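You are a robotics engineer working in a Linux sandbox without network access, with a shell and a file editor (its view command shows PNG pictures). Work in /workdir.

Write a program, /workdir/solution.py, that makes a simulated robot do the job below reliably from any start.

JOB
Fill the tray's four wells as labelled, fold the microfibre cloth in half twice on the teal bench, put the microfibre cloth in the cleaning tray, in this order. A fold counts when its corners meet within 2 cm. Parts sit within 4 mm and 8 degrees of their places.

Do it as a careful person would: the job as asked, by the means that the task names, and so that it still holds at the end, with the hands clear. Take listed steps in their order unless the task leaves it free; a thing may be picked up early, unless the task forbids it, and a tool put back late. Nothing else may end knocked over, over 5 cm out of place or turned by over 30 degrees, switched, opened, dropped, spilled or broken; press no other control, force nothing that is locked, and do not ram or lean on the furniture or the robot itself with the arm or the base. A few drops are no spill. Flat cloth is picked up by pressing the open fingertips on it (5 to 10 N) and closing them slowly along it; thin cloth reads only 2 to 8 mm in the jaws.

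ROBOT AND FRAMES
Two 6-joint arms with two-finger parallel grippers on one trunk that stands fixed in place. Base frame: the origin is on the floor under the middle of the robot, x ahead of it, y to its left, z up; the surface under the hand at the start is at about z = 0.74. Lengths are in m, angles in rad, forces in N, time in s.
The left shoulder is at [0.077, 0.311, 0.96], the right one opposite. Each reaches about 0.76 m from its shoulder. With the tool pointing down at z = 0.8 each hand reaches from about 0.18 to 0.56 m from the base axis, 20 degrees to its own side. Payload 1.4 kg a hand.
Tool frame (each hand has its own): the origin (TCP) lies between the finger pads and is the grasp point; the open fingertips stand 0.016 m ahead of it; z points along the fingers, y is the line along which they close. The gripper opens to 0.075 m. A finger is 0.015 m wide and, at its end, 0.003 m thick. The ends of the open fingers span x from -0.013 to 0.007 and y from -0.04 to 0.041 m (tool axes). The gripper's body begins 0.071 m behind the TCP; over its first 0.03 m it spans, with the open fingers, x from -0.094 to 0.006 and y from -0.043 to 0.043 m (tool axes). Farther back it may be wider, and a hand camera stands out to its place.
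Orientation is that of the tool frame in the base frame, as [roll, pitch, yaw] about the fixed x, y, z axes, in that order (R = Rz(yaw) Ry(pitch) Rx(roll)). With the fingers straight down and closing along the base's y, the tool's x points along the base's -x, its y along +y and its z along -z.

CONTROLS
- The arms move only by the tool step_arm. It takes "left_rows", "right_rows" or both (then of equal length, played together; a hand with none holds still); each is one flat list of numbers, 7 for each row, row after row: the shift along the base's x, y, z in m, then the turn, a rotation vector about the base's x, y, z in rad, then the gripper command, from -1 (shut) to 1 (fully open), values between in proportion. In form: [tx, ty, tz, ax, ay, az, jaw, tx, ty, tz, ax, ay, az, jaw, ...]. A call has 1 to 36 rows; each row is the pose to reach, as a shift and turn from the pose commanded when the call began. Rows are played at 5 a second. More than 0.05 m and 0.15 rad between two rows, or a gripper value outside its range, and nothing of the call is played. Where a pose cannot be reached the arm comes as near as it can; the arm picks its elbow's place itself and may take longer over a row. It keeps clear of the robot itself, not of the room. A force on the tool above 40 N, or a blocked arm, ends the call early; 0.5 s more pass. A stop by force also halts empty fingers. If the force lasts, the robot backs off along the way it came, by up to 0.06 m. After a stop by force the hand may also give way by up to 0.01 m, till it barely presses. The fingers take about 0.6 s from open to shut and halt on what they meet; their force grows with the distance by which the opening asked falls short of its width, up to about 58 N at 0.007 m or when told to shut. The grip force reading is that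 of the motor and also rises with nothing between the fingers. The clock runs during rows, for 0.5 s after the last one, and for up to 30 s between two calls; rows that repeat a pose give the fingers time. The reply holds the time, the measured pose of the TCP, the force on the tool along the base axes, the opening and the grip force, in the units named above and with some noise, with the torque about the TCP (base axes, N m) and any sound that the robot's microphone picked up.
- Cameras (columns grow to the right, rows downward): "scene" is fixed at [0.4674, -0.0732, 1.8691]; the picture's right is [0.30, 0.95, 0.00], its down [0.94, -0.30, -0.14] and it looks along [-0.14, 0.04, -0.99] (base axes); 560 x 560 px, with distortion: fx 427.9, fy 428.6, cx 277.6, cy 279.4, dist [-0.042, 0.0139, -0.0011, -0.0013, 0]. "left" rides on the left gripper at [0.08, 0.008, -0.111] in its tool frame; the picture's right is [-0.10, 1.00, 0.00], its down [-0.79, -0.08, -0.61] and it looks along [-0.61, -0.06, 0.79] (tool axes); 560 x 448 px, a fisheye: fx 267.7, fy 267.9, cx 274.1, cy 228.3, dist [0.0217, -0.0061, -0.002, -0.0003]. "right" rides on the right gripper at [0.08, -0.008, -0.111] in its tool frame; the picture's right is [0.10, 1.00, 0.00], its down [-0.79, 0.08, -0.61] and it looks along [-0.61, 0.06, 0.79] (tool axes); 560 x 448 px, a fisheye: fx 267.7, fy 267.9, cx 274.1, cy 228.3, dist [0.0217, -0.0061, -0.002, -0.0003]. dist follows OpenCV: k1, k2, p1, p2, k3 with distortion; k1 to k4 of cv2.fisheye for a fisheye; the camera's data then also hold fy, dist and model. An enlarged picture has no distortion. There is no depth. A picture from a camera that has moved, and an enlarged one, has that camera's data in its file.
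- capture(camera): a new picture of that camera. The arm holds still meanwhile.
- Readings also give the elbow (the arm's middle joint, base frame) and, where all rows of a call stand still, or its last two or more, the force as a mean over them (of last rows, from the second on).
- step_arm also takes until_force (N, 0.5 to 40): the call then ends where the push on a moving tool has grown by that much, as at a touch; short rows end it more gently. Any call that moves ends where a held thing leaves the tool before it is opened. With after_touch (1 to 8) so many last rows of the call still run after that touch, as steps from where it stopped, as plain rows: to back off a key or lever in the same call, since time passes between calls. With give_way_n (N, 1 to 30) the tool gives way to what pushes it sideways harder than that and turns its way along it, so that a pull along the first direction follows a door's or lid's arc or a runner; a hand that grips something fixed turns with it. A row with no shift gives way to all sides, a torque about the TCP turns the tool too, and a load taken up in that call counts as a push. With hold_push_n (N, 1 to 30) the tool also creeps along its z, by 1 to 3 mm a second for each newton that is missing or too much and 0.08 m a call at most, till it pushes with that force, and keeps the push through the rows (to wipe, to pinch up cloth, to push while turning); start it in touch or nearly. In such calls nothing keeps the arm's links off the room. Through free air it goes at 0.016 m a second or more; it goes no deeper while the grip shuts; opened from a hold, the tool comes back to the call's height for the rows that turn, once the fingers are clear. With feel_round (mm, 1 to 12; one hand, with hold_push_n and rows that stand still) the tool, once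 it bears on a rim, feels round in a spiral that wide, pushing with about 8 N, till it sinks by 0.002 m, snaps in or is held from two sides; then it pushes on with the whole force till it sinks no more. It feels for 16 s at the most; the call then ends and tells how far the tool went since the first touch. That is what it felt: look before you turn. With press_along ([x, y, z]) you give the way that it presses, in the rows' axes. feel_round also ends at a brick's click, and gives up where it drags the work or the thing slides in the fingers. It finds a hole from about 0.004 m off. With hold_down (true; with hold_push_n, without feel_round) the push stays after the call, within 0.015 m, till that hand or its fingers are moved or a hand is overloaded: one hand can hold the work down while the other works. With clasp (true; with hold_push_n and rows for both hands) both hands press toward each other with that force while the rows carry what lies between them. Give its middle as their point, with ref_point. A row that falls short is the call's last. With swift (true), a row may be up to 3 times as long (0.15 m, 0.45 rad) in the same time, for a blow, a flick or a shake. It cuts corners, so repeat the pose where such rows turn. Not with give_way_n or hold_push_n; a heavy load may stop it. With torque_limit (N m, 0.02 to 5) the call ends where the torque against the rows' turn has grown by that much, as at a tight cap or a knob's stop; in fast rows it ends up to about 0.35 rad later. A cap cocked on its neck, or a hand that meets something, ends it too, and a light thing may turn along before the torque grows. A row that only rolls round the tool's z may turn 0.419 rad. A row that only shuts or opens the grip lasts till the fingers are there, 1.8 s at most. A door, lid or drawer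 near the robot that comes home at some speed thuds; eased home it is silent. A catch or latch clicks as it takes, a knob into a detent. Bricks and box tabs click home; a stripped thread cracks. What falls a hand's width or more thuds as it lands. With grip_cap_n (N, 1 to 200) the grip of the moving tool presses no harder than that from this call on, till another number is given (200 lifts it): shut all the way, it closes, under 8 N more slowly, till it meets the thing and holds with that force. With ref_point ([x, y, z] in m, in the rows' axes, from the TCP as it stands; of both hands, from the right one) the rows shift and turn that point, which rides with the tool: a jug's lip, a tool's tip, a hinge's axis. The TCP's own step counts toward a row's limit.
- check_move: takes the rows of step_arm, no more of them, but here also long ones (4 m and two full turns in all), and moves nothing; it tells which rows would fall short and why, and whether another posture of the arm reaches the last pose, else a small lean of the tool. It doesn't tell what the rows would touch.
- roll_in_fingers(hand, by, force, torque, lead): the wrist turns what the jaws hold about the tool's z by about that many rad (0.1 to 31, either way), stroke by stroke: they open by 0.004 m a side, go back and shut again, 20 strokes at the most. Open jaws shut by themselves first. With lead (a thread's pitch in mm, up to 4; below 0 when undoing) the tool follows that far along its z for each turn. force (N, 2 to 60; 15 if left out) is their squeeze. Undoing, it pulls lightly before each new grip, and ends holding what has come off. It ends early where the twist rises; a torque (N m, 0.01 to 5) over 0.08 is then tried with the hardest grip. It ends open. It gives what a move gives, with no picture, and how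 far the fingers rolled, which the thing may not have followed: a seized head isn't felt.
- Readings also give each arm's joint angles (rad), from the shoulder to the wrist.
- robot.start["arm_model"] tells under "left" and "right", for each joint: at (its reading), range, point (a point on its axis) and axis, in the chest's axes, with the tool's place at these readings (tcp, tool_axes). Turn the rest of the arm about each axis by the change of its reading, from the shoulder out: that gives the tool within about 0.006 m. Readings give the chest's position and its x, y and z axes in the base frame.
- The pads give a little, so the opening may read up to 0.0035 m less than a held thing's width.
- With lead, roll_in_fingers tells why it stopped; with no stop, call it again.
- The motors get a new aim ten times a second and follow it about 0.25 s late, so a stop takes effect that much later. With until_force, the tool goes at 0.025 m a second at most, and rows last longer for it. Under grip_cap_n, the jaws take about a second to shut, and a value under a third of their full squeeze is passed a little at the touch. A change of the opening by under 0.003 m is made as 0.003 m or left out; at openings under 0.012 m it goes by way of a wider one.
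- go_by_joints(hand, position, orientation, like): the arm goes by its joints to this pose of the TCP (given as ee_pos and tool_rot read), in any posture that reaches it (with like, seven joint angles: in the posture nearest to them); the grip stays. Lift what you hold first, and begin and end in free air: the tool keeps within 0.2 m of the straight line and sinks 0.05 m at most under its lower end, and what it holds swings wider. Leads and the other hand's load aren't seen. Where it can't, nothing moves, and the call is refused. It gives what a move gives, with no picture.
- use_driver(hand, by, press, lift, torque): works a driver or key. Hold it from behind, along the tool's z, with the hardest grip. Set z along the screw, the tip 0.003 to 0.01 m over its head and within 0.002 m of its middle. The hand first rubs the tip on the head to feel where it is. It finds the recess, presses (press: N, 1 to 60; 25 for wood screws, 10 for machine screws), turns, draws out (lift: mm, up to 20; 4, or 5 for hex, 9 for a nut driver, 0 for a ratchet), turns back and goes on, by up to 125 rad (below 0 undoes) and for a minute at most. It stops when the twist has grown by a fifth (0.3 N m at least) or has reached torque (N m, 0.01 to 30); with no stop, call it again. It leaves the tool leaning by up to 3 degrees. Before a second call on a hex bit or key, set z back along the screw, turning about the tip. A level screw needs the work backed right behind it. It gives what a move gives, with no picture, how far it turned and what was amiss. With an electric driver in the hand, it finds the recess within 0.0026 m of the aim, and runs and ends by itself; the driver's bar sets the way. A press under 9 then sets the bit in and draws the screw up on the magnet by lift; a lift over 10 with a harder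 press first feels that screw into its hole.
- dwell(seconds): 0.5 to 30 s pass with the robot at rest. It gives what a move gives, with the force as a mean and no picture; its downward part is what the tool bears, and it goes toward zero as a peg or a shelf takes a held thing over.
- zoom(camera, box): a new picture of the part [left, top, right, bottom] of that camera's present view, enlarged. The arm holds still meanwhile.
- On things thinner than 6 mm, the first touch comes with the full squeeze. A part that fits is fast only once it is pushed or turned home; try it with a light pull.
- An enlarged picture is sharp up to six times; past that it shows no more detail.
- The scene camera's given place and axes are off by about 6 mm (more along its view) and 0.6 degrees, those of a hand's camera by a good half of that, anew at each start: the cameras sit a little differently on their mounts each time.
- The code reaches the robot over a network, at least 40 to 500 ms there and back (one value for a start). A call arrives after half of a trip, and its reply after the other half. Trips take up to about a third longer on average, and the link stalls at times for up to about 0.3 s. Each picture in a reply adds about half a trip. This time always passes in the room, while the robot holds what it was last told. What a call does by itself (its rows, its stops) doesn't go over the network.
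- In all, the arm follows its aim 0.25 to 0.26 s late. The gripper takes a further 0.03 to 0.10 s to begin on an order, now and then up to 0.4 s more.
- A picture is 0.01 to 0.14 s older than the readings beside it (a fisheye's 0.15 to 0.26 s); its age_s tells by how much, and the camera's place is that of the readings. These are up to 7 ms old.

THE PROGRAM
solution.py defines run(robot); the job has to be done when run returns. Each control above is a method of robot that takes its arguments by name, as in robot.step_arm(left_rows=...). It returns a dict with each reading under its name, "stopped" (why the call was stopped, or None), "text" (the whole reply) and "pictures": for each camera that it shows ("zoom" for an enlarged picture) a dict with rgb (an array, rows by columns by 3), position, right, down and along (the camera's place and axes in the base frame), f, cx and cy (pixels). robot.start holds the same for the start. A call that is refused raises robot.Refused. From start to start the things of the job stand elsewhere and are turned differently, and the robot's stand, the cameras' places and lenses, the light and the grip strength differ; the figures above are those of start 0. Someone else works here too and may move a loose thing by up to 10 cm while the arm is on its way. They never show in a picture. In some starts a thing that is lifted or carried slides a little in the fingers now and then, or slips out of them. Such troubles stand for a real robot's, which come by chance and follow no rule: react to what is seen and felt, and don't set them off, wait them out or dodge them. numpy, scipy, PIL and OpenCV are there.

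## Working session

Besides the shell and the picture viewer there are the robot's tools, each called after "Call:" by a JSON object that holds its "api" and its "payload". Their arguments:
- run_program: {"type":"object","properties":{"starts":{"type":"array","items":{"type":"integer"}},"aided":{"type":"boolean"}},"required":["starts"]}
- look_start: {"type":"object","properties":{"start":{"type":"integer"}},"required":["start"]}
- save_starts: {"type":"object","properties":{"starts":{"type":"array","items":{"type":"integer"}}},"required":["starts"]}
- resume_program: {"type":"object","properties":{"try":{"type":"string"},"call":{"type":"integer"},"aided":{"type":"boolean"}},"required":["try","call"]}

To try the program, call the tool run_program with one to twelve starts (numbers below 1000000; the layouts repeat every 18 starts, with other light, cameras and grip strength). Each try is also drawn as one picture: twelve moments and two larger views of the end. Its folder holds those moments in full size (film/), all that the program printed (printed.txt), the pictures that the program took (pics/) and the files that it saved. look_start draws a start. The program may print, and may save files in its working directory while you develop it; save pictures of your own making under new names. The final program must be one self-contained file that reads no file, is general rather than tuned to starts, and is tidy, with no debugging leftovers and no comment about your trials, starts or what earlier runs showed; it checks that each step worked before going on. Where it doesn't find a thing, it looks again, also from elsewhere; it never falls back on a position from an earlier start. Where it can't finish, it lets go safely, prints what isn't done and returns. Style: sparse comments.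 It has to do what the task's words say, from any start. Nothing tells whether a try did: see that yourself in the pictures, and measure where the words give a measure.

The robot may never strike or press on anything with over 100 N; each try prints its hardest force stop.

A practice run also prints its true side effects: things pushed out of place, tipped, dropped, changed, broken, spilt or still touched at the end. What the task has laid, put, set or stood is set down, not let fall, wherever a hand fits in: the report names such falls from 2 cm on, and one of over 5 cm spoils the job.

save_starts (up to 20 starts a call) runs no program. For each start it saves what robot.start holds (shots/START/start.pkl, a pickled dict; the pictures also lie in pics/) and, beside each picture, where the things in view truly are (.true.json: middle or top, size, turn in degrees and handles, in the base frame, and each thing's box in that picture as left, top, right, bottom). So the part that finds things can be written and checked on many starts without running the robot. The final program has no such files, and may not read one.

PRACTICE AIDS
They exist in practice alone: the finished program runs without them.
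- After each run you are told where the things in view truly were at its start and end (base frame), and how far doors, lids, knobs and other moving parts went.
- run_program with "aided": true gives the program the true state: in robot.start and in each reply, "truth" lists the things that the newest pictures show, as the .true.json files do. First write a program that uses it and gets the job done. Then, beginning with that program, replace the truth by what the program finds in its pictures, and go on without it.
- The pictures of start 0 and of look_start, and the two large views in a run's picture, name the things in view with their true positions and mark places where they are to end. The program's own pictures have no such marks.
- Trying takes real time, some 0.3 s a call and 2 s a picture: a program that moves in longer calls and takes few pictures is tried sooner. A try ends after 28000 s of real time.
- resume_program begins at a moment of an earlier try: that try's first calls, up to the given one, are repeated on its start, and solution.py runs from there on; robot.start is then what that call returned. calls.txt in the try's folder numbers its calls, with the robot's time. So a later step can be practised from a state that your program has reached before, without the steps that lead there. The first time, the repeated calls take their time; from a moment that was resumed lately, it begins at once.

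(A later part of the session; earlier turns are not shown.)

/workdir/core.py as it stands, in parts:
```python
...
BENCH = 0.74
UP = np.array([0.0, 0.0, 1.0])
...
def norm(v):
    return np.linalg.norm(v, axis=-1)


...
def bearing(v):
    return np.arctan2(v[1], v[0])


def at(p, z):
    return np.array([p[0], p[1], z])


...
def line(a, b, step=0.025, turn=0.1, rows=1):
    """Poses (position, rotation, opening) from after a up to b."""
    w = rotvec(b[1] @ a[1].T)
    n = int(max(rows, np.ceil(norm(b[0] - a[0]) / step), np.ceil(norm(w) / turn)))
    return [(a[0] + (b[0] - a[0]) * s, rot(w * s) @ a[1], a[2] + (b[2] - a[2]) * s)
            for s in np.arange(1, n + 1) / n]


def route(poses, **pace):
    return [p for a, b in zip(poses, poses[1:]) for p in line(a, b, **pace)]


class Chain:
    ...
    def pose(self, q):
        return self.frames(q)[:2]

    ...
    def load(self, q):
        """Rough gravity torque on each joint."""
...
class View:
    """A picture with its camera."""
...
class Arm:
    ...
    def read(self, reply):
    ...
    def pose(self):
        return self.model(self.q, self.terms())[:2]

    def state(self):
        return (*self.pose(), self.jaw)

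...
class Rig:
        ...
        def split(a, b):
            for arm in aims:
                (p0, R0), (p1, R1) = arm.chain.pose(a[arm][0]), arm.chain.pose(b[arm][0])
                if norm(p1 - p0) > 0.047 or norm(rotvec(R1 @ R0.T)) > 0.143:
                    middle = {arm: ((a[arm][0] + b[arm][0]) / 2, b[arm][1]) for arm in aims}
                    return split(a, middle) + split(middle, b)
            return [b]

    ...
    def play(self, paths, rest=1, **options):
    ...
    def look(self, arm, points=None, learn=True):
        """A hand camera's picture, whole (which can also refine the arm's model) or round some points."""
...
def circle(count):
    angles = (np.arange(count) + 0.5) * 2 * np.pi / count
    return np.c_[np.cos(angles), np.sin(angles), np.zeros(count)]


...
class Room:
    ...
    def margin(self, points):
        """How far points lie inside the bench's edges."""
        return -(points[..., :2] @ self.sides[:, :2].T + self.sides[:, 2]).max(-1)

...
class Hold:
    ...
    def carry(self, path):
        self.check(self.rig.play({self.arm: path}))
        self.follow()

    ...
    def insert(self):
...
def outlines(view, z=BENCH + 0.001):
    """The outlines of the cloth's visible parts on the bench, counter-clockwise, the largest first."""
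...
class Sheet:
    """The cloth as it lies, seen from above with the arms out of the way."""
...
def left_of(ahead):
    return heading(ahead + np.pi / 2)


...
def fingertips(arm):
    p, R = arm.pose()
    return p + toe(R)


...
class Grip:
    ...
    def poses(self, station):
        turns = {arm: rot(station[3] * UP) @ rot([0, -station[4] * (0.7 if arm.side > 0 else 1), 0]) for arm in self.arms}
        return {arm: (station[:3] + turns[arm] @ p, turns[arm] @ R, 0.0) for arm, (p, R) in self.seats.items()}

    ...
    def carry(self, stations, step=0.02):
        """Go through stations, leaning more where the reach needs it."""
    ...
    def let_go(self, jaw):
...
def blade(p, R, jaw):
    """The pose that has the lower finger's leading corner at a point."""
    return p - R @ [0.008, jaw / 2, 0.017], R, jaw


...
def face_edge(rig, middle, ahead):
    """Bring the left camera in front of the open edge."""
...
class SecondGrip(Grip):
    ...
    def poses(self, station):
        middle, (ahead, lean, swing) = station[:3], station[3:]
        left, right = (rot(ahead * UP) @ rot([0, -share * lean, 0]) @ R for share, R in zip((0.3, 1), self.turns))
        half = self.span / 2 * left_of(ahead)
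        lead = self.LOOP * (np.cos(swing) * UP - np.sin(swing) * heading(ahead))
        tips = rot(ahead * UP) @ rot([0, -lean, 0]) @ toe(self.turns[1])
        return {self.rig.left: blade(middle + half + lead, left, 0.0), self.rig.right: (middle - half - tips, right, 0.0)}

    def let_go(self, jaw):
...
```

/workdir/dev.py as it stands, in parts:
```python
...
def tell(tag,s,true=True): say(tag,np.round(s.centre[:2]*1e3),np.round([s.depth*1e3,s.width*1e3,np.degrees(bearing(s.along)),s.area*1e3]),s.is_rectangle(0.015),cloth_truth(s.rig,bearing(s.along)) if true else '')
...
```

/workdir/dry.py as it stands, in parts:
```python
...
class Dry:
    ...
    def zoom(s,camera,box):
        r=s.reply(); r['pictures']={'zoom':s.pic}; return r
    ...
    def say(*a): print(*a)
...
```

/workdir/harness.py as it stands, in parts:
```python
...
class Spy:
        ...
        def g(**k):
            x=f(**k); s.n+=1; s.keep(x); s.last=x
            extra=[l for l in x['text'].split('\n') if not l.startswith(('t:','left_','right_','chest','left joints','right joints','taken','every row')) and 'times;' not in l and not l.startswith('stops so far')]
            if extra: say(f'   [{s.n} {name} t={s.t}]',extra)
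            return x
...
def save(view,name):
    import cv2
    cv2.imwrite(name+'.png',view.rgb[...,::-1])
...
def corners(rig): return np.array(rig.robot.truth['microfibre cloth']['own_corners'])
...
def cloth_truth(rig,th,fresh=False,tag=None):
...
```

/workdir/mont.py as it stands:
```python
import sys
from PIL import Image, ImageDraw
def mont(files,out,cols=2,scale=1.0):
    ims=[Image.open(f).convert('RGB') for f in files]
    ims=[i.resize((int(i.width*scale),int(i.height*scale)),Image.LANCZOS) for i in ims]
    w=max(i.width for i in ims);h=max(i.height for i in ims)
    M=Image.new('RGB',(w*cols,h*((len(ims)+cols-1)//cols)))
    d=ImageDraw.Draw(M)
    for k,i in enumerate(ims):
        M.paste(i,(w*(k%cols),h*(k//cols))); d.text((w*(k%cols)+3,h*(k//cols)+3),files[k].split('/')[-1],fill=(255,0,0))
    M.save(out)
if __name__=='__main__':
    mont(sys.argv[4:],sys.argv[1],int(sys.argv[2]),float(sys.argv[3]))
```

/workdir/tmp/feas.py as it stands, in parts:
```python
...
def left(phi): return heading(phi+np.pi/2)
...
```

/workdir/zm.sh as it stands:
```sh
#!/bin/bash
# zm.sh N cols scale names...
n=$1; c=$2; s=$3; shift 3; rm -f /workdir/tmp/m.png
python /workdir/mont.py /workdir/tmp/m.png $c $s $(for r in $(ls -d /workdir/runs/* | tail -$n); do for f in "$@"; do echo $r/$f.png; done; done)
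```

View /workdir/tmp/m.png

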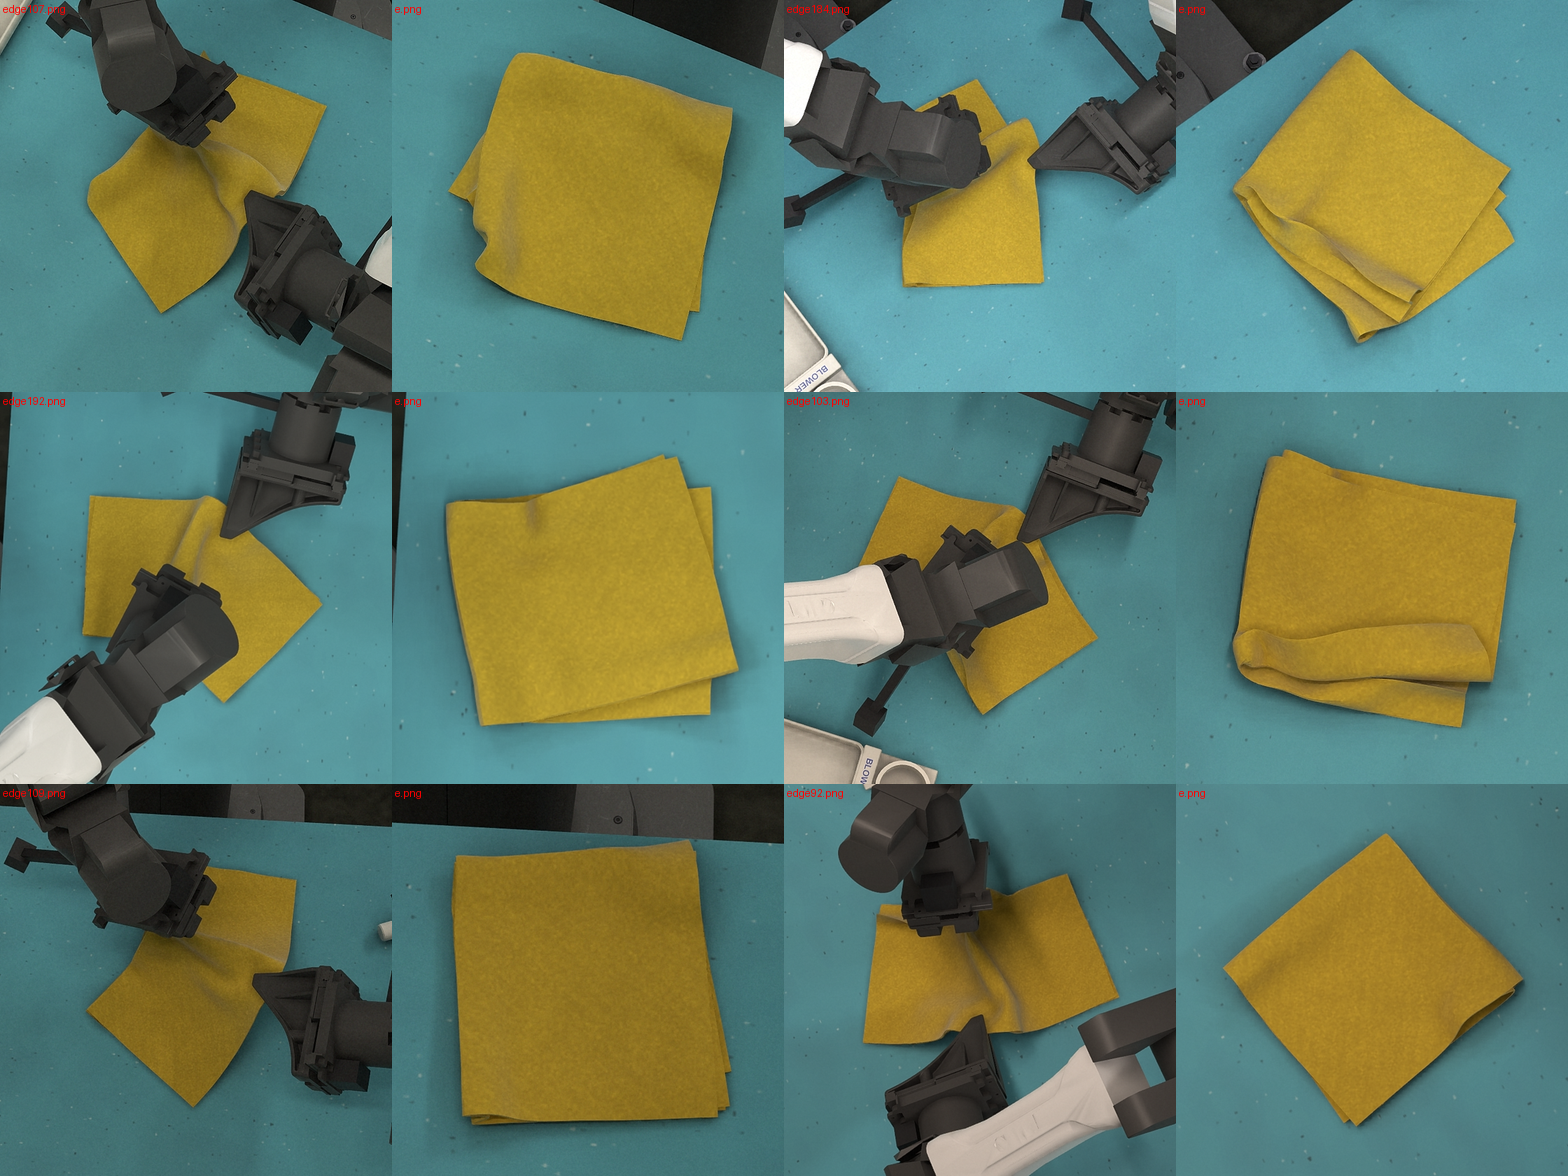

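```bash
cd /workdir; ls runs/158_start387/pics | tail -30 | tr '\n' ' '; cat runs/158_start387/pics/*zoom.json | head -c 600; sed -n 1,60p src/20_cam.py
```

```text
210_zoom.json 210_zoom.png 212_zoom.json 212_zoom.png 216_left.json 216_left.png 217_zoom.json 217_zoom.png 227_zoom.json 227_zoom.png 232_zoom.json 232_zoom.png 239_scene.json 239_scene.png 240_zoom.json 240_zoom.png 242_right.json 242_right.png 248_zoom.json 248_zoom.png 251_zoom.json 251_zoom.png 255_zoom.json 255_zoom.png 261_scene.json 261_scene.png 262_zoom.json 262_zoom.png 263_zoom.json 263_zoom.png {"position": [0.41, -0.0011, 1.8673], "right": [0.9987, 0.0511, 0.0], "down": [0.0509, -0.9943, -0.0937], "along": [-0.0048, 0.0935, -0.9956], "f": 1489.0, "cx": -104.6, "cy": 487.7, "age_s": 0.115}{"position": [0.41, -0.0011, 1.8673], "right": [0.9987, 0.0511, 0.0], "down": [0.0509, -0.9943, -0.0937], "along": [-0.0048, 0.0935, -0.9956], "f": 1473.3, "cx": -99.9, "cy": -220.6, "age_s": 0.104}{"position": [0.41, -0.0011, 1.8673], "right": [0.9987, 0.0511, 0.0], "down": [0.0509, -0.9943, -0.0937], "along": [-0.0048, 0.0935, -0.9956], "f": 1504.2, "cx": 366.7, "cy": 517.5, "age_s": 0.063}{"posit# ---------------------------------------------------------------- cameras

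class View:
    """A picture with its camera."""

    def __init__(self, picture):
        self.rgb = picture['rgb']
        self.p = np.array(picture['position'], float)
        self.R = nearest_rotation(np.array([picture[k] for k in ('right', 'down', 'along')]).T)
        self.f = np.array([picture['f'], picture.get('fy', picture['f'])])
        self.c = np.array([picture['cx'], picture['cy']])
        self.model = picture.get('model')
        self.k = np.array(picture.get('dist', []), float)
        self.hand = None

    def _distort(self, x):
        if self.model != 'radial':
            return x
        k, a, b = self.k, x[..., :1], x[..., 1:]
        r = np.minimum(a * a + b * b, 2.0)
        tangent = [2 * k[2] * a * b + k[3] * (r + 2 * a * a), 2 * k[3] * a * b + k[2] * (r + 2 * b * b)]
        return x * (1 + k[0] * r + k[1] * r ** 2 + k[4] * r ** 3) + np.concatenate(tangent, -1)

    def _fisheye(self, t):
        return 1 + sum(k * t ** (2 * i + 2) for i, k in enumerate(self.k))

    def project(self, points):
        X = (np.asarray(points, float) - self.p) @ self.R
        if self.model == 'fisheye':
            t = np.minimum(np.arctan2(norm(X[..., :2]), X[..., 2]), 1.6)[..., None]
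            x = unit(X[..., :2]) * t * self._fisheye(t)
        else:
            x = self._distort(X[..., :2] / np.maximum(X[..., 2:], 1e-3))
        return x * self.f + self.c

    def rays(self, pixels):
        """Directions in the camera's axes."""
        d = (np.asarray(pixels, float) - self.c) / self.f
        if self.model == 'fisheye':
            t = r = norm(d)[..., None]
            for _ in range(6):
                t = r / self._fisheye(t)
            return np.concatenate([unit(d) * np.sin(t), np.cos(t)], -1)
        x = d
        for _ in range(6):
            x = x + d - self._distort(x)
        return unit(np.concatenate([x, np.ones_like(x[..., :1])], -1))

    def ground(self, pixels, z=BENCH):
        d = self.rays(pixels) @ self.R.T
        return self.p + d * (z - self.p[2]) / np.minimum(d[..., 2:], -1e-3)

    def inside(self, pixels, margin=0):
        size = np.array(self.rgb.shape[1::-1])
        ok = ((pixels >= margin) & (pixels <= size - 1 - margin)).all(-1)
        return ok & (norm(pixels - self.c) < 285 - margin) if self.model == 'fisheye' else ok

    def box(self, points, margin=4):
        """A square zoom box round some points."""
        px = self.project(points).reshape(-1, 2)
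```

```bash
cd /workdir; cat > t10.py <<'E'
import sys,glob,json,pickle,re,os
from core import *
from harness import *
def pic(run,name):
    im=cv2.imread(run+'/'+name)
    for j in sorted(glob.glob(run+'/pics/*_zoom.json')):
        n=int(os.path.basename(j)[:3]); m=int(re.findall(r'\d+',name)[0])
        if abs(n-m)<12:
            b=cv2.imread(j[:-5]+'.png')
            if b.shape==im.shape and np.abs(b.astype(int)-im).mean()<1.0:
                d=json.load(open(j)); d['rgb']=im[...,::-1].copy(); return View(d)
for run in sorted(glob.glob('runs/15[5-8]_start*')):
    if not os.path.exists(run+'/cp_o.pkl'): continue
    log=open(run+'/dev.txt').read().split('\n')
    e=[l for l in log if l.startswith('END')]; lv=[l for l in log if l.startswith('level')]
    if not e or not lv: continue
    room,s=pickle.load(open(run+'/cp_o.pkl','rb')); rig=room.rig; O=fingertips(rig.right)
    call=int([l for l in log if l.startswith('CHECKPOINT o')][-1].split()[3])
    names=sorted([os.path.basename(f) for f in glob.glob(run+'/edge*.png')],key=lambda f:int(re.findall(r'\d+',f)[0]))
    names=[n for n in names if int(re.findall(r'\d+',n)[0])>call]
    out=[]
    for name in names[:1]+names[-1:]:
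        v=pic(run,name)
        if v is None: continue
        v.p,v.R=rig.map.p,rig.map.R
        pts=np.vstack(outlines(v,BENCH+0.002))
        M=[pts[np.argmax(pts@(-s.along+k*1.0*s.across))] for k in (1,-1)]
        out.append([round(norm(at(m-O,0))*1e3) for m in M])
    m=re.search(r'along \[(.*?)\] across \[(.*?)\]',e[-1]); al,ac=[np.array(g.split(),int) for g in m.groups()]
    off=float(re.search(r'off (\S+)',lv[-1]).group(1)) if 'off' in lv[-1] else 99
    print(run[5:],'M',out,'dO',[a-b for a,b in out],'off',off,'along',(al[1]+al[2]-al[0]-al[3])/2,'across',(ac[1]+ac[2]-ac[0]-ac[3])/2,'spot',np.round((O-s.centre)@s.across*1e3,1),[l.split()[1] for l in log if l.startswith('pinched')][-1])
E
python t10.py
```

```text
155_start340 M [] dO [] off 4.6 along 85.0 across -179.0 spot -10.8 6.8
155_start343 M [] dO [] off 0.1 along 5.0 across -2.5 spot 4.8 3.0
155_start348 M [] dO [] off 3.4 along -75.0 across 46.0 spot 7.5 3.9
155_start350 M [] dO [] off -2.5 along 6.0 across 3.5 spot -0.4 4.6
155_start354 M [] dO [] off 3.6 along 8.0 across -3.0 spot 3.8 5.4
157_start360 M [] dO [] off 0.4 along 11.0 across 0.0 spot 1.7 5.1
157_start361 M [] dO [] off 0.7 along -4.0 across 8.0 spot 5.6 6.8
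157_start362 M [] dO [] off 9.9 along 31.0 across -18.0 spot 1.0 4.6
157_start364 M [] dO [] off 1.3 along 8.0 across 4.0 spot -2.6 3.4
157_start365 M [] dO [] off -9.7 along -22.0 across 5.0 spot 3.7 2.9
157_start366 M [] dO [] off -5.7 along 6.0 across -6.0 spot 8.5 3.6
157_start368 M [] dO [] off 47.8 along -8.0 across 17.0 spot 3.1 5.1
157_start369 M [] dO [] off -3.4 along 14.0 across 11.0 spot -1.8 3.4
157_start371 M [] dO [] off -4.8 along -6.0 across 10.0 spot 3.4 5.0
158_start378 M [] dO [] off -1.3 along -0.5 across 9.5 spot 1.2 4.7
158_start379 M [] dO [] off -1.1 along 0.0 across 32.0 spot 5.4 3.2
158_start382 M [] dO [] off -4.6 along 7.5 across -2.5 spot 2.8 3.7
158_start383 M [] dO [] off -2.1 along 2.5 across 2.5 spot 0.5 5.8
158_start384 M [] dO [] off 1.0 along 12.5 across -4.0 spot -1.2 4.3
158_start385 M [] dO [] off 1.1 along -23.0 across 28.5 spot -0.6 5.3
158_start386 M [] dO [] off -1.8 along -1.5 across 6.0 spot 6.4 4.3
158_start387 M [] dO [] off -4.7 along -12.0 across 19.5 spot -0.5 6.5
158_start388 M [] dO [] off -0.7 along 7.0 across 4.0 spot 1.9 4.8
158_start392 M [] dO [] off -7.4 along -12.0 across -4.0 spot -3.2 4.9
```

```bash
cd /workdir; ls runs/158_start387/pics | grep png | tr '\n' ' '; python - <<'E'
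import cv2,glob,numpy as np
im=cv2.imread('/workdir/runs/158_start387/edge192.png'); print(im.shape)
for f in sorted(glob.glob('/workdir/runs/158_start387/pics/*zoom.png'))[-14:]:
    b=cv2.imread(f); print(f[-12:],b.shape,np.abs(b.astype(int)-im).mean() if b.shape==im.shape else '')
E
```

```text
000_left.png 000_right.png 000_scene.png 003_scene.png 004_zoom.png 005_zoom.png 006_zoom.png 007_zoom.png 008_zoom.png 009_zoom.png 014_left.png 015_zoom.png 017_right.png 018_zoom.png 020_left.png 022_zoom.png 023_right.png 024_zoom.png 027_left.png 028_zoom.png 029_right.png 030_zoom.png 033_left.png 034_zoom.png 035_right.png 036_zoom.png 039_left.png 040_right.png 044_scene.png 045_zoom.png 046_scene.png 062_scene.png 063_zoom.png 066_left.png 067_right.png 074_zoom.png 081_scene.png 082_zoom.png 085_left.png 086_right.png 093_zoom.png 110_scene.png 111_zoom.png 113_right.png 120_zoom.png 124_zoom.png 126_zoom.png 129_left.png 130_zoom.png 136_zoom.png 138_left.png 139_zoom.png 145_zoom.png 148_left.png 149_zoom.png 160_zoom.png 167_scene.png 168_zoom.png 170_left.png 171_right.png 177_zoom.png 184_scene.png 185_zoom.png 187_left.png 188_right.png 192_zoom.png 199_scene.png 200_zoom.png 202_right.png 205_zoom.png 210_zoom.png 212_zoom.png 216_left.png 217_zoom.png 227_zoom.png 232_zoom.png 239_scene.png 240_zoom.png 242_right.png 248_zoom.png 251_zoom.png 255_zoom.png 261_scene.png 262_zoom.png 263_zoom.png (560, 560, 3)
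192_zoom.png (560, 560, 3) 43.71547725340136
200_zoom.png (560, 560, 3) 34.38250318877551
205_zoom.png (560, 560, 3) 22.762454294217687
210_zoom.png (560, 560, 3) 19.662890093537413
212_zoom.png (560, 560, 3) 14.898695790816326
217_zoom.png (560, 560, 3) 46.01953231292517
227_zoom.png (560, 560, 3) 0.0
232_zoom.png (560, 560, 3) 30.997230017006803
240_zoom.png (560, 560, 3) 33.30713116496599
248_zoom.png (560, 560, 3) 37.29824829931973
251_zoom.png (560, 560, 3) 45.0702806122449
255_zoom.png (560, 560, 3) 42.48888286564626
262_zoom.png (560, 560, 3) 50.84588966836735
263_zoom.png (560, 560, 3) 46.33422831632653
```

```bash
cd /workdir; sed -i 's/if abs(n-m)<12:/if -3<n-m<70:/' t10.py; python t10.py | cut -c1-150
```

```text
155_start340 M [[83, 38], [84, 38]] dO [45, 46] off 4.6 along 85.0 across -179.0 spot -10.8 6.8
155_start343 M [[79, 61], [72, 52]] dO [18, 20] off 0.1 along 5.0 across -2.5 spot 4.8 3.0
155_start348 M [[82, 68], [60, 48]] dO [14, 12] off 3.4 along -75.0 across 46.0 spot 7.5 3.9
155_start350 M [[124, 120], [98, 93]] dO [4, 5] off -2.5 along 6.0 across 3.5 spot -0.4 4.6
155_start354 M [[113, 119], [100, 109]] dO [-6, -9] off 3.6 along 8.0 across -3.0 spot 3.8 5.4
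157_start360 M [[118, 117], [89, 102]] dO [1, -13] off 0.4 along 11.0 across 0.0 spot 1.7 5.1
157_start361 M [[121, 121], [107, 102]] dO [0, 5] off 0.7 along -4.0 across 8.0 spot 5.6 6.8
157_start362 M [[119, 120], [93, 149]] dO [-1, -56] off 9.9 along 31.0 across -18.0 spot 1.0 4.6
157_start364 M [[115, 128], [105, 120]] dO [-13, -15] off 1.3 along 8.0 across 4.0 spot -2.6 3.4
157_start365 M [[124, 119], [106, 88]] dO [5, 18] off -9.7 along -22.0 across 5.0 spot 3.7 2.9
157_start366 M [[129, 120], [106, 98]] dO [9, 8] off -5.7 along 6.0 across -6.0 spot 8.5 3.6
157_start368 M [[118, 121], [97, 93]] dO [-3, 4] off 47.8 along -8.0 across 17.0 spot 3.1 5.1
157_start369 M [[124, 115], [112, 100]] dO [9, 12] off -3.4 along 14.0 across 11.0 spot -1.8 3.4
157_start371 M [[120, 118], [109, 105]] dO [2, 4] off -4.8 along -6.0 across 10.0 spot 3.4 5.0
158_start378 M [[119, 116], [102, 100]] dO [3, 2] off -1.3 along -0.5 across 9.5 spot 1.2 4.7
158_start379 M [[128, 115], [105, 98]] dO [13, 7] off -1.1 along 0.0 across 32.0 spot 5.4 3.2
158_start382 M [[120, 116], [100, 104]] dO [4, -4] off -4.6 along 7.5 across -2.5 spot 2.8 3.7
158_start383 M [[116, 122], [109, 107]] dO [-6, 2] off -2.1 along 2.5 across 2.5 spot 0.5 5.8
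158_start384 M [[121, 113], [102, 100]] dO [8, 2] off 1.0 along 12.5 across -4.0 spot -1.2 4.3
158_start385 M [[109, 119], [99, 93]] dO [-10, 6] off 1.1 along -23.0 across 28.5 spot -0.6 5.3
158_start386 M [[116, 133], [102, 128]] dO [-17, -26] off -1.8 along -1.5 across 6.0 spot 6.4 4.3
158_start387 M [[101, 109], [89, 88]] dO [-8, 1] off -4.7 along -12.0 across 19.5 spot -0.5 6.5
158_start388 M [[120, 122], [106, 104]] dO [-2, 2] off -0.7 along 7.0 across 4.0 spot 1.9 4.8
158_start392 M [[115, 112], [106, 91]] dO [3, 15] off -7.4 along -12.0 across -4.0 spot -3.2 4.9
```

```bash
cd /workdir; grep CHECKPOINT runs/158_start384/dev.txt runs/158_start388/dev.txt; grep -n "" runs/158_start384/calls.txt | sed -n '106,116p' | cut -c1-120; for r in runs/15[78]_start*; do h=$(grep ^hang $r/dev.txt | tail -1); e=$(grep ^END $r/dev.txt | grep -o "along \[[^]]*\]"); [ -n "$h" ] && echo "${r:5} $h $e"; done
```

```text
runs/158_start384/dev.txt:CHECKPOINT f1 call 84 t 163.1
runs/158_start384/dev.txt:CHECKPOINT o call 94 t 182.5
runs/158_start384/dev.txt:CHECKPOINT g2 call 110 t 215.6
runs/158_start384/dev.txt:CHECKPOINT f2 call 120 t 243.5
runs/158_start388/dev.txt:CHECKPOINT f1 call 67 t 128.8
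runs/158_start388/dev.txt:CHECKPOINT o call 77 t 151.5
runs/158_start388/dev.txt:CHECKPOINT g2 call 93 t 184.3
runs/158_start388/dev.txt:CHECKPOINT f2 call 103 t 212.0
106:106 208.7 s step_arm
107:107 211.6 s step_arm
108:108 213.2 s step_arm
109:109 213.4 s zoom
110:110 215.6 s step_arm
111:111 218.4 s step_arm
112:112 221.8 s step_arm
113:113 221.9 s zoom
114:114 228.5 s step_arm
115:115 230.4 s step_arm
116:116 233.9 s step_arm
157_start360 hang [[-12, 35, 60, -17], [28, 27, 22, 20], [-153, -130, -122, -147]] [ 8. 31. 39. 14.] along [  2   6   5 -13]
157_start361 hang [[-22, 49, 50, -25], [31, 29, 33, 23], [-152, -120, -108, -151]] [17. 49. 61. 18.] along [ 5  0 -4 -1]
157_start362 hang [[-21, 18, 35, -22], [31, 19, 22, 25], [-137, -146, -133, -134]] [29. 20. 33. 32.] along [-13  20  11 -18]
157_start364 hang [[-4, 21, 50, -14], [24, 33, 34, 20], [-154, -127, -120, -148]] [10. 37. 44. 16.] along [  8   4   4 -16]
157_start365 hang [[-6, 41, 49, -27], [32, 25, 29, 31], [-153, -115, -92, -157]] [15. 53. 76. 11.] along [ 16  -5 -17   6]
157_start366 hang [[-18, 57, 62, -20], [29, 32, 33, 39], [-154, -123, -119, -138]] [18. 49. 53. 34.] along [  4   3   3 -10]
157_start368 hang [[-10, 53, 75, -14], [15, 24, 23, 13], [-156, -128, -110, -152]] [ 4. 32. 50.  8.] along [10 -1 -7 -2]
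157_start369 hang [[-16, -2, 43, -24], [26, 28, 35, 17], [-153, -123, -122, -142]] [15. 45. 46. 26.] along [  6   6   8 -20]
157_start370 hang [[14, 44, 51, -19], [-2, 24, 33, 28], [-166, -114, -111, -150]] [ 1. 53. 56. 17.] 
157_start371 hang [[-12, 44, 50, -15], [37, 40, 45, 28], [-150, -120, -102, -154]] [17. 47. 65. 13.] along [ 9  0 -6 -3]
158_start378 hang [[-21, 42, 65, -25], [26, 35, 34, 20], [-151, -123, -108, -149]] [17. 45. 60. 19.] along [ 5  0 -1 -5]
158_start379 hang [[-11, 33, 32, -23], [16, 31, 40, 5], [-155, -126, -120, -141]] [ 5. 34. 40. 19.] along [ 10 -11  11 -10]
158_start382 hang [[-4, 48, 53, -18], [26, 28, 13, 17], [-153, -127, -127, -144]] [14. 40. 40. 23.] along [  3   3   5 -10]
158_start383 hang [[4, 20, 49, -16], [11, 16, 15, 8], [-154, -130, -122, -148]] [ 1. 25. 33.  7.] along [  8   2   0 -11]
158_start384 hang [[3, 50, 50, -19], [29, 30, 33, 27], [-152, -124, -121, -140]] [ 7. 35. 38. 19.] along [  5   3   9 -18]
158_start385 hang [[-20, 10, 38, -38], [-32, 5, 8, -20], [-149, -117, -114, -149]] [ 1. 33. 36.  1.] along [ 24 -12 -11  -1]
158_start386 hang [[-22, 36, 64, -25], [19, 27, 25, 11], [-152, -126, -110, -150]] [12. 38. 54. 14.] along [ 5  2 -3 -3]
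158_start387 hang [[-2, 28, 40, -23], [4, 33, 31, 7], [-151, -108, -106, -141]] [11. 54. 56. 21.] along [ 16 -10  -2  -4]
158_start388 hang [[1, 55, 65, -17], [21, 25, 29, 20], [-156, -123, -116, -146]] [ 9. 42. 49. 19.] along [  9   3   4 -16]
158_start392 hang [[-13, 52, 53, -33], [31, 36, 43, 24], [-155, -96, -90, -152]] [10. 69. 75. 13.] along [10 -8 -4  2]
```

```bash
cd /workdir; cat > solution.py <<'E'
import sys; sys.path.insert(0,'/workdir')
from dev import *
def show(rig,tag):
    cloth_truth(rig,0,True); p,R=rig.left.pose(); say(tag,np.round((corners(rig)-p-R@[0.008,0,0.001])*1e3).astype(int).T.tolist(),np.round((corners(rig)[:,2]-BENCH)*1e3))
@guarded
def run(robot):
    room,strip,grip=load(robot,'158','g2'); rig=room.rig
    end = np.array([0.34, 0.06, BENCH])
    while room.margin(end) < 0.052: end[0] += 0.002
    grip.carry([np.r_[at(grip.station, BENCH + 0.15), grip.station[3:]]], 0.015); show(rig,'up')
    lay = [np.r_[end + run * X + height * UP, 0, lean, swing] for run, height, lean, swing in
           ((0.245, 0.15, 0.1, 0), (0.245, 0.112, 0.1, 0), (0.2, 0.102, 0.15, 0.05), (0.16, 0.092, 0.2, 0.1), (0.095, 0.055, 0.45, 0.7),
            (0.04, 0.018, 0.75, 1.35), (0, 0.012, 0.8, 1.45))]
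    for rep in range(2):
        for k,st in enumerate(lay):
            grip.carry([st],0.012); show(rig,'rep%d k%d'%(rep,k))
        if rep==0:
            grip.carry([np.r_[end+0.06*X+0.07*UP,0,0.4,0.6],np.r_[end+0.14*X+0.15*UP,0,0.1,0]],0.015); show(rig,'lifted')
    grip.let_go(0.036)
    s=Sheet(rig); save(s.view,'e'); tell('END',s)
    mid=s.corners[[0,3]].mean(0); face_edge(rig,mid,bearing(s.along)); save(rig.look(rig.left,s.corners[[0,3]]+0.01*UP),'side'); save(rig.look(rig.left,s.corners[3]+0.03*circle(4)),'side2')
E
python dry.py 158_start384 zoom 17 2>&1 | tail -3
```

```text
rep1 k5 [[-24, -24, -24, -24], [-43, -43, -43, -43], [-32, -32, -32, -32]] [1. 1. 1. 1.]
rep1 k6 [[17, 17, 17, 17], [-43, -43, -43, -43], [-22, -22, -22, -22]] [1. 1. 1. 1.]
END [469.  47.] [318. 137. -25.  45.] True max  0 pairs  0  0 along [0 0 0 0] across [0 0 0 0] up [1 1 1 1] mid [330  80]
```

Call:
{"api": "resume_program", "payload": {"try": "158_start384", "call": 110, "aided": true}}

```text
start 384: the program ran to its end; ended at 285 s after 42 calls; force stops 0; side effects: ct blower on the floor; ct bottle on the floor; ct bottle was dropped, not set down; ct blower was dropped, not set down; picture: runs/159_start384/film.png
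truly, at the start (base frame, m): air blower middle [0.38, 0.306, 0.792], turned -129.0 degrees; screen cleaner middle [0.459, 0.304, 0.794], turned 128.0 degrees; dust brush middle [0.71, 0.327, 0.781], turned -9.0 degrees; swab tube middle [0.42, 0.187, 0.779], turned -81.0 degrees; microfibre cloth middle [0.552, 0.0, 0.742], its own corners [[0.376, 0.137, 0.741], [0.412, -0.174, 0.741], [0.728, -0.134, 0.741], [0.69, 0.169, 0.741]], 99% lying open; teal bench top [0.648, -0.325, 0.74], turned -90.0 degrees; tray top [0.463, -0.315, 0.744], turned -90.0 degrees; cleaning tray middle [0.5, -0.315, 0.754], turned -90.0 degrees
truly, at the end (base frame, m): dust brush middle [0.71, 0.327, 0.781], turned -9.0 degrees; swab tube middle [0.409, 0.259, 0.749], turned -160.0 degrees; microfibre cloth middle [0.385, 0.07, 0.746], its own corners [[0.452, 0.153, 0.741], [0.447, 0.158, 0.743], [0.449, 0.153, 0.745], [0.43, 0.155, 0.741]], 24% lying open; teal bench top [0.648, -0.325, 0.74], turned -90.0 degrees; tray top [0.463, -0.315, 0.744], turned -90.0 degrees; bridge bar middle [0.364, -0.715, 0.745], turned -90.0 degrees; white phone middle [0.433, -0.59, 0.745], turned -90.0 degrees; thumb nut middle [0.42, -0.715, 0.747], turned 0.0 degrees
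```

```bash
cd /workdir; cat runs/159_start384/dev.txt | cut -c1-200; ./zm.sh 1 3 0.9 e side side2
```

```text
up [[6, 49, 51, -12], [28, 15, 16, 31], [-152, -129, -127, -140]] [35. 58. 60. 47.]
rep0 k0 [[1, 41, 42, -14], [21, 25, 26, 18], [-152, -127, -123, -142]] [35. 60. 64. 45.]
rep0 k1 [[6, 43, 44, -22], [30, 33, 35, 26], [-151, -125, -122, -140]] [ 8. 34. 37. 19.]
rep0 k2 [[48, 51, 54, 21], [30, 36, 34, 23], [-135, -124, -122, -135]] [ 1. 12. 14.  1.]
rep0 k3 [[59, 55, 58, 39], [27, 34, 31, 22], [-131, -124, -122, -130]] [ 1.  8. 10.  2.]
rep0 k4 [[109, 101, 102, 89], [27, 34, 30, 25], [-88, -87, -85, -88]] [1. 2. 4. 1.]
rep0 k5 [[141, 133, 135, 121], [25, 31, 27, 23], [-31, -29, -28, -32]] [2. 4. 5. 1.]
rep0 k6 [[142, 137, 139, 123], [30, 33, 29, 27], [-20, -18, -17, -21]] [2. 4. 5. 1.]
lifted [[7, 49, 50, -14], [30, 33, 34, 27], [-151, -125, -122, -138]] [41. 67. 70. 54.]
rep1 k0 [[5, 48, 48, -19], [22, 25, 26, 19], [-151, -125, -122, -140]] [43. 69. 72. 54.]
rep1 k1 [[11, 49, 50, -14], [29, 33, 34, 28], [-151, -123, -120, -139]] [ 6. 34. 37. 18.]
rep1 k2 [[47, 50, 58, 29], [26, 32, 26, 22], [-131, -126, -124, -130]] [1. 6. 8. 2.]
rep1 k3 [[61, 63, 64, 38], [24, 32, 27, 26], [-130, -123, -122, -129]] [1. 8. 9. 2.]
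rep1 k4 [[108, 103, 104, 87], [25, 32, 27, 28], [-88, -88, -85, -88]] [1. 1. 4. 1.]
rep1 k5 [[139, 134, 135, 118], [26, 32, 27, 29], [-30, -29, -27, -31]] [2. 3. 5. 1.]
rep1 k6 [[140, 135, 136, 119], [32, 36, 31, 33], [-21, -20, -18, -22]] [2. 3. 5. 1.]
END [378.  73.] [157. 141.   8.  23.] True max 22 pairs 22  5 along [  7   3   4 -14] across [-3  3 -2  2] up [1 3 5 1] mid [444 155]
```

View /workdir/tmp/m.png

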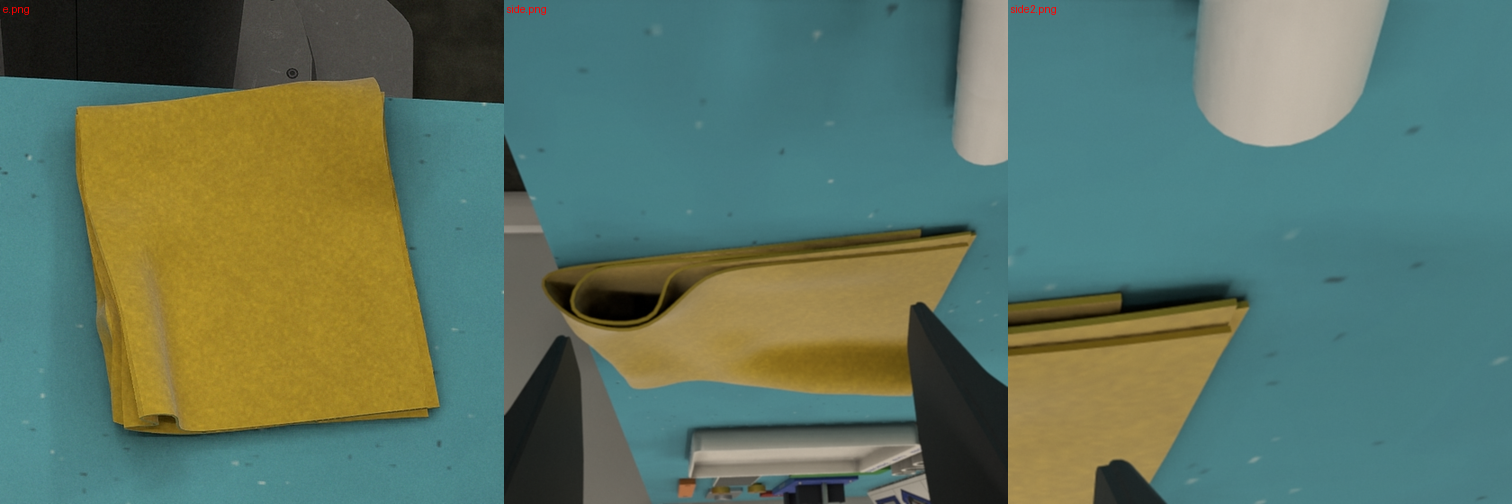

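```bash
cd /workdir; cat > solution.py <<'E'
import sys; sys.path.insert(0,'/workdir')
from dev import *
def show(rig,tag):
    cloth_truth(rig,0,True); p,R=rig.left.pose(); say(tag,np.round((corners(rig)-p-R@[0.008,rig.left.opening/2,0.001])*1e3).astype(int).T.tolist(),np.round((corners(rig)[:,2]-BENCH)*1e3))
@guarded
def run(robot):
    room,strip,grip=load(robot,'158','g2'); rig=room.rig
    end = np.array([0.34, 0.06, BENCH])
    while room.margin(end) < 0.052: end[0] += 0.002
    grip.carry([np.r_[at(grip.station, BENCH + 0.15), grip.station[3:]]], 0.015)
    lay = [np.r_[end + run * X + height * UP, 0, lean, swing] for run, height, lean, swing in
           ((0.245, 0.15, 0.1, 0), (0.245, 0.112, 0.1, 0), (0.19, 0.092, 0.2, 0.1), (0.125, 0.055, 0.45, 0.7),
            (0.07, 0.018, 0.75, 1.35), (0.05, 0.014, 0.8, 1.45),(0.025, 0.013, 0.8, 1.45),(0, 0.012, 0.8, 1.45))]
    grip.carry(lay[:2]); grip.carry(lay[2:6],0.012); show(rig,'laid')
    L=rig.left
    def hooked(st,jaw):
        P=grip.poses(st); p,R,_=P[L]; P[L]=blade(p+R@[0.008,0,0.017],R,jaw); return P
    rig.play({L:line(L.state(),hooked(lay[5],0.014)[L],rows=4)},rest=2); show(rig,'opened')
    for st in lay[6:]:
        rig.play({a:line(a.state(),pose,0.008) for a,pose in hooked(st,0.014).items()}); show(rig,'hook')
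    save(rig.look(L),'hook')
    left,right=rig.arms; jaw=0.036
    (p, R), (q, Q) = left.pose(), right.pose()
    tip, out, back = p + R @ [0.008, 0.007, 0.017], left_of(-0.1), -X
    q = q + jaw / 2 * abs(Q[2, 1]) * UP
    rig.play({right: line(right.state(), (q, Q, jaw), rows=4)}, rest=2)
    q = q - 0.03 * Q[:, 2] + 0.02 * back
    rig.play({left: route([left.state(), blade(tip + 0.035 * out, R, 0.016), blade(tip + 0.05 * out + 0.08 * UP, R, 0.016)], step=0.012),
              right: route([right.state(), (q, Q, jaw), (q + 0.01 * back + 0.08 * UP, Q, jaw)], step=0.012)})
    s=Sheet(rig); save(s.view,'e'); tell('END',s)
    mid=s.corners[[0,3]].mean(0); face_edge(rig,mid,bearing(s.along)); save(rig.look(rig.left,s.corners[[0,3]]+0.01*UP),'side')
E
python dry.py 158_start384 zoom 17 2>&1 | tail -3
```

```text
hook [[-9, -9, -9, -9], [-43, -43, -43, -43], [-24, -24, -24, -24]] [1. 1. 1. 1.]
hook [[16, 16, 16, 16], [-43, -43, -43, -43], [-23, -23, -23, -23]] [1. 1. 1. 1.]
END [469.  47.] [318. 137. -25.  45.] True max  0 pairs  0  0 along [0 0 0 0] across [0 0 0 0] up [1 1 1 1] mid [330  80]
```

Call:
{"api": "resume_program", "payload": {"try": "158_start384", "call": 110, "aided": true}}

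```text
start 384: the program ran to its end; ended at 257 s after 20 calls; force stops 0; side effects: ct blower on the floor; ct bottle on the floor; ct bottle was dropped, not set down; ct blower was dropped, not set down; picture: runs/160_start384/film.png
truly, at the start (base frame, m): air blower middle [0.38, 0.306, 0.792], turned -129.0 degrees; screen cleaner middle [0.459, 0.304, 0.794], turned 128.0 degrees; dust brush middle [0.71, 0.327, 0.781], turned -9.0 degrees; swab tube middle [0.42, 0.187, 0.779], turned -81.0 degrees; microfibre cloth middle [0.552, 0.0, 0.742], its own corners [[0.376, 0.137, 0.741], [0.412, -0.174, 0.741], [0.728, -0.134, 0.741], [0.69, 0.169, 0.741]], 99% lying open; teal bench top [0.648, -0.325, 0.74], turned -90.0 degrees; tray top [0.463, -0.315, 0.744], turned -90.0 degrees; cleaning tray middle [0.5, -0.315, 0.754], turned -90.0 degrees
truly, at the end (base frame, m): dust brush middle [0.71, 0.327, 0.781], turned -9.0 degrees; swab tube middle [0.409, 0.259, 0.749], turned -160.0 degrees; microfibre cloth middle [0.391, 0.06, 0.746], its own corners [[0.46, 0.143, 0.742], [0.459, 0.146, 0.743], [0.466, 0.131, 0.745], [0.445, 0.14, 0.741]], 24% lying open; teal bench top [0.648, -0.325, 0.74], turned -90.0 degrees; tray top [0.463, -0.315, 0.744], turned -90.0 degrees; bridge bar middle [0.364, -0.715, 0.745], turned -90.0 degrees; white phone middle [0.433, -0.59, 0.745], turned -90.0 degrees; thumb nut middle [0.42, -0.715, 0.747], turned 0.0 degrees
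```

```bash
cd /workdir; cat runs/160_start384/dev.txt | cut -c1-200; ./zm.sh 1 3 0.8 e side hook
```

```text
laid [[138, 136, 150, 122], [32, 35, 18, 27], [-19, -17, -18, -19]] [1. 3. 2. 1.]
opened [[144, 142, 156, 127], [32, 35, 16, 28], [-19, -18, -19, -19]] [1. 2. 1. 1.]
hook [[146, 145, 155, 130], [28, 31, 14, 25], [-21, -19, -18, -21]] [1. 3. 4. 1.]
hook [[149, 148, 156, 134], [21, 24, 8, 18], [-21, -20, -18, -22]] [2. 3. 5. 1.]
END [384.  62.] [154. 146.   4.  23.] True max 23 pairs 15 16 along [  3   2   8 -12] across [  3   6 -10   1] up [2 3 5 1] mid [458 140]
```

View /workdir/tmp/m.png

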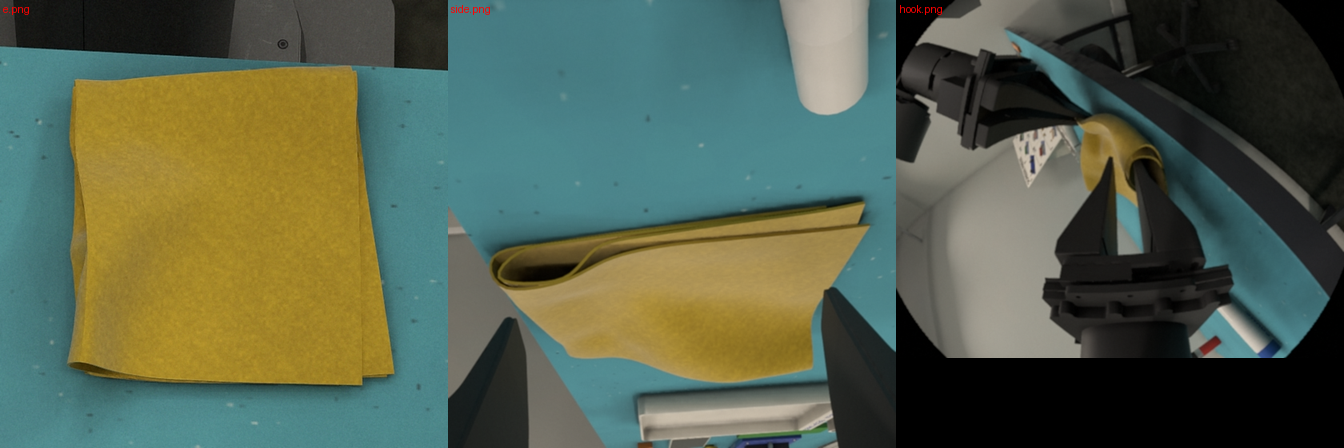

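```bash
cd /workdir; for r in runs/15[78]_start*; do a=$(grep ^arch $r/dev.txt | tail -1 | cut -c1-44); e=$(grep ^END $r/dev.txt | grep -o "along \[[^]]*\]"); grep -q ^hang $r/dev.txt && echo "${r:14} $a $e"; done
```

```text
360 arch 0.06 length 319 sep 271 middle 0.6 38 a along [  2   6   5 -13]
361 arch 0.05 length 317 sep 284 middle 0.0 30 a along [ 5  0 -4 -1]
362 arch 0.06 length 314 sep 272 middle -0.6 32  along [-13  20  11 -18]
364 arch 0.05 length 319 sep 272 middle 0.4 40 a along [  8   4   4 -16]
365 arch 0.07 length 310 sep 273 middle 5.2 19 a along [ 16  -5 -17   6]
366 arch 0.06 length 313 sep 278 middle 5.8 24 a along [  4   3   3 -10]
368 arch 0.07 length 318 sep 266 middle 1.8 29 a along [10 -1 -7 -2]
369 arch 0.05 length 312 sep 275 middle 5.7 32 a along [  6   6   8 -20]
370 arch 0.08 length 307 sep 277 middle -4.1 19  
371 arch 0.05 length 318 sep 284 middle -1.4 28  along [ 9  0 -6 -3]
378 arch 0.052 sep 278 apex 4 34 clear 27 along [ 5  0 -1 -5]
379 arch 0.052 sep 270 apex 18 42 clear 20 along [ 10 -11  11 -10]
382 arch 0.052 sep 281 apex 10 28 clear 23 along [  3   3   5 -10]
383 arch 0.052 sep 274 apex 1 40 clear 24 along [  8   2   0 -11]
384 arch 0.052 sep 268 apex 8 42 clear 34 along [  5   3   9 -18]
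385 arch 0.064 sep 251 apex 0 49 clear 14 along [ 24 -12 -11  -1]
386 arch 0.052 sep 276 apex 9 34 clear 30 along [ 5  2 -3 -3]
387 arch 0.052 sep 271 apex -3 35 clear 24 along [ 16 -10  -2  -4]
388 arch 0.052 sep 271 apex -1 41 clear 29 along [  9   3   4 -16]
392 arch 0.052 sep 270 apex -8 40 clear 26 along [10 -8 -4  2]
```

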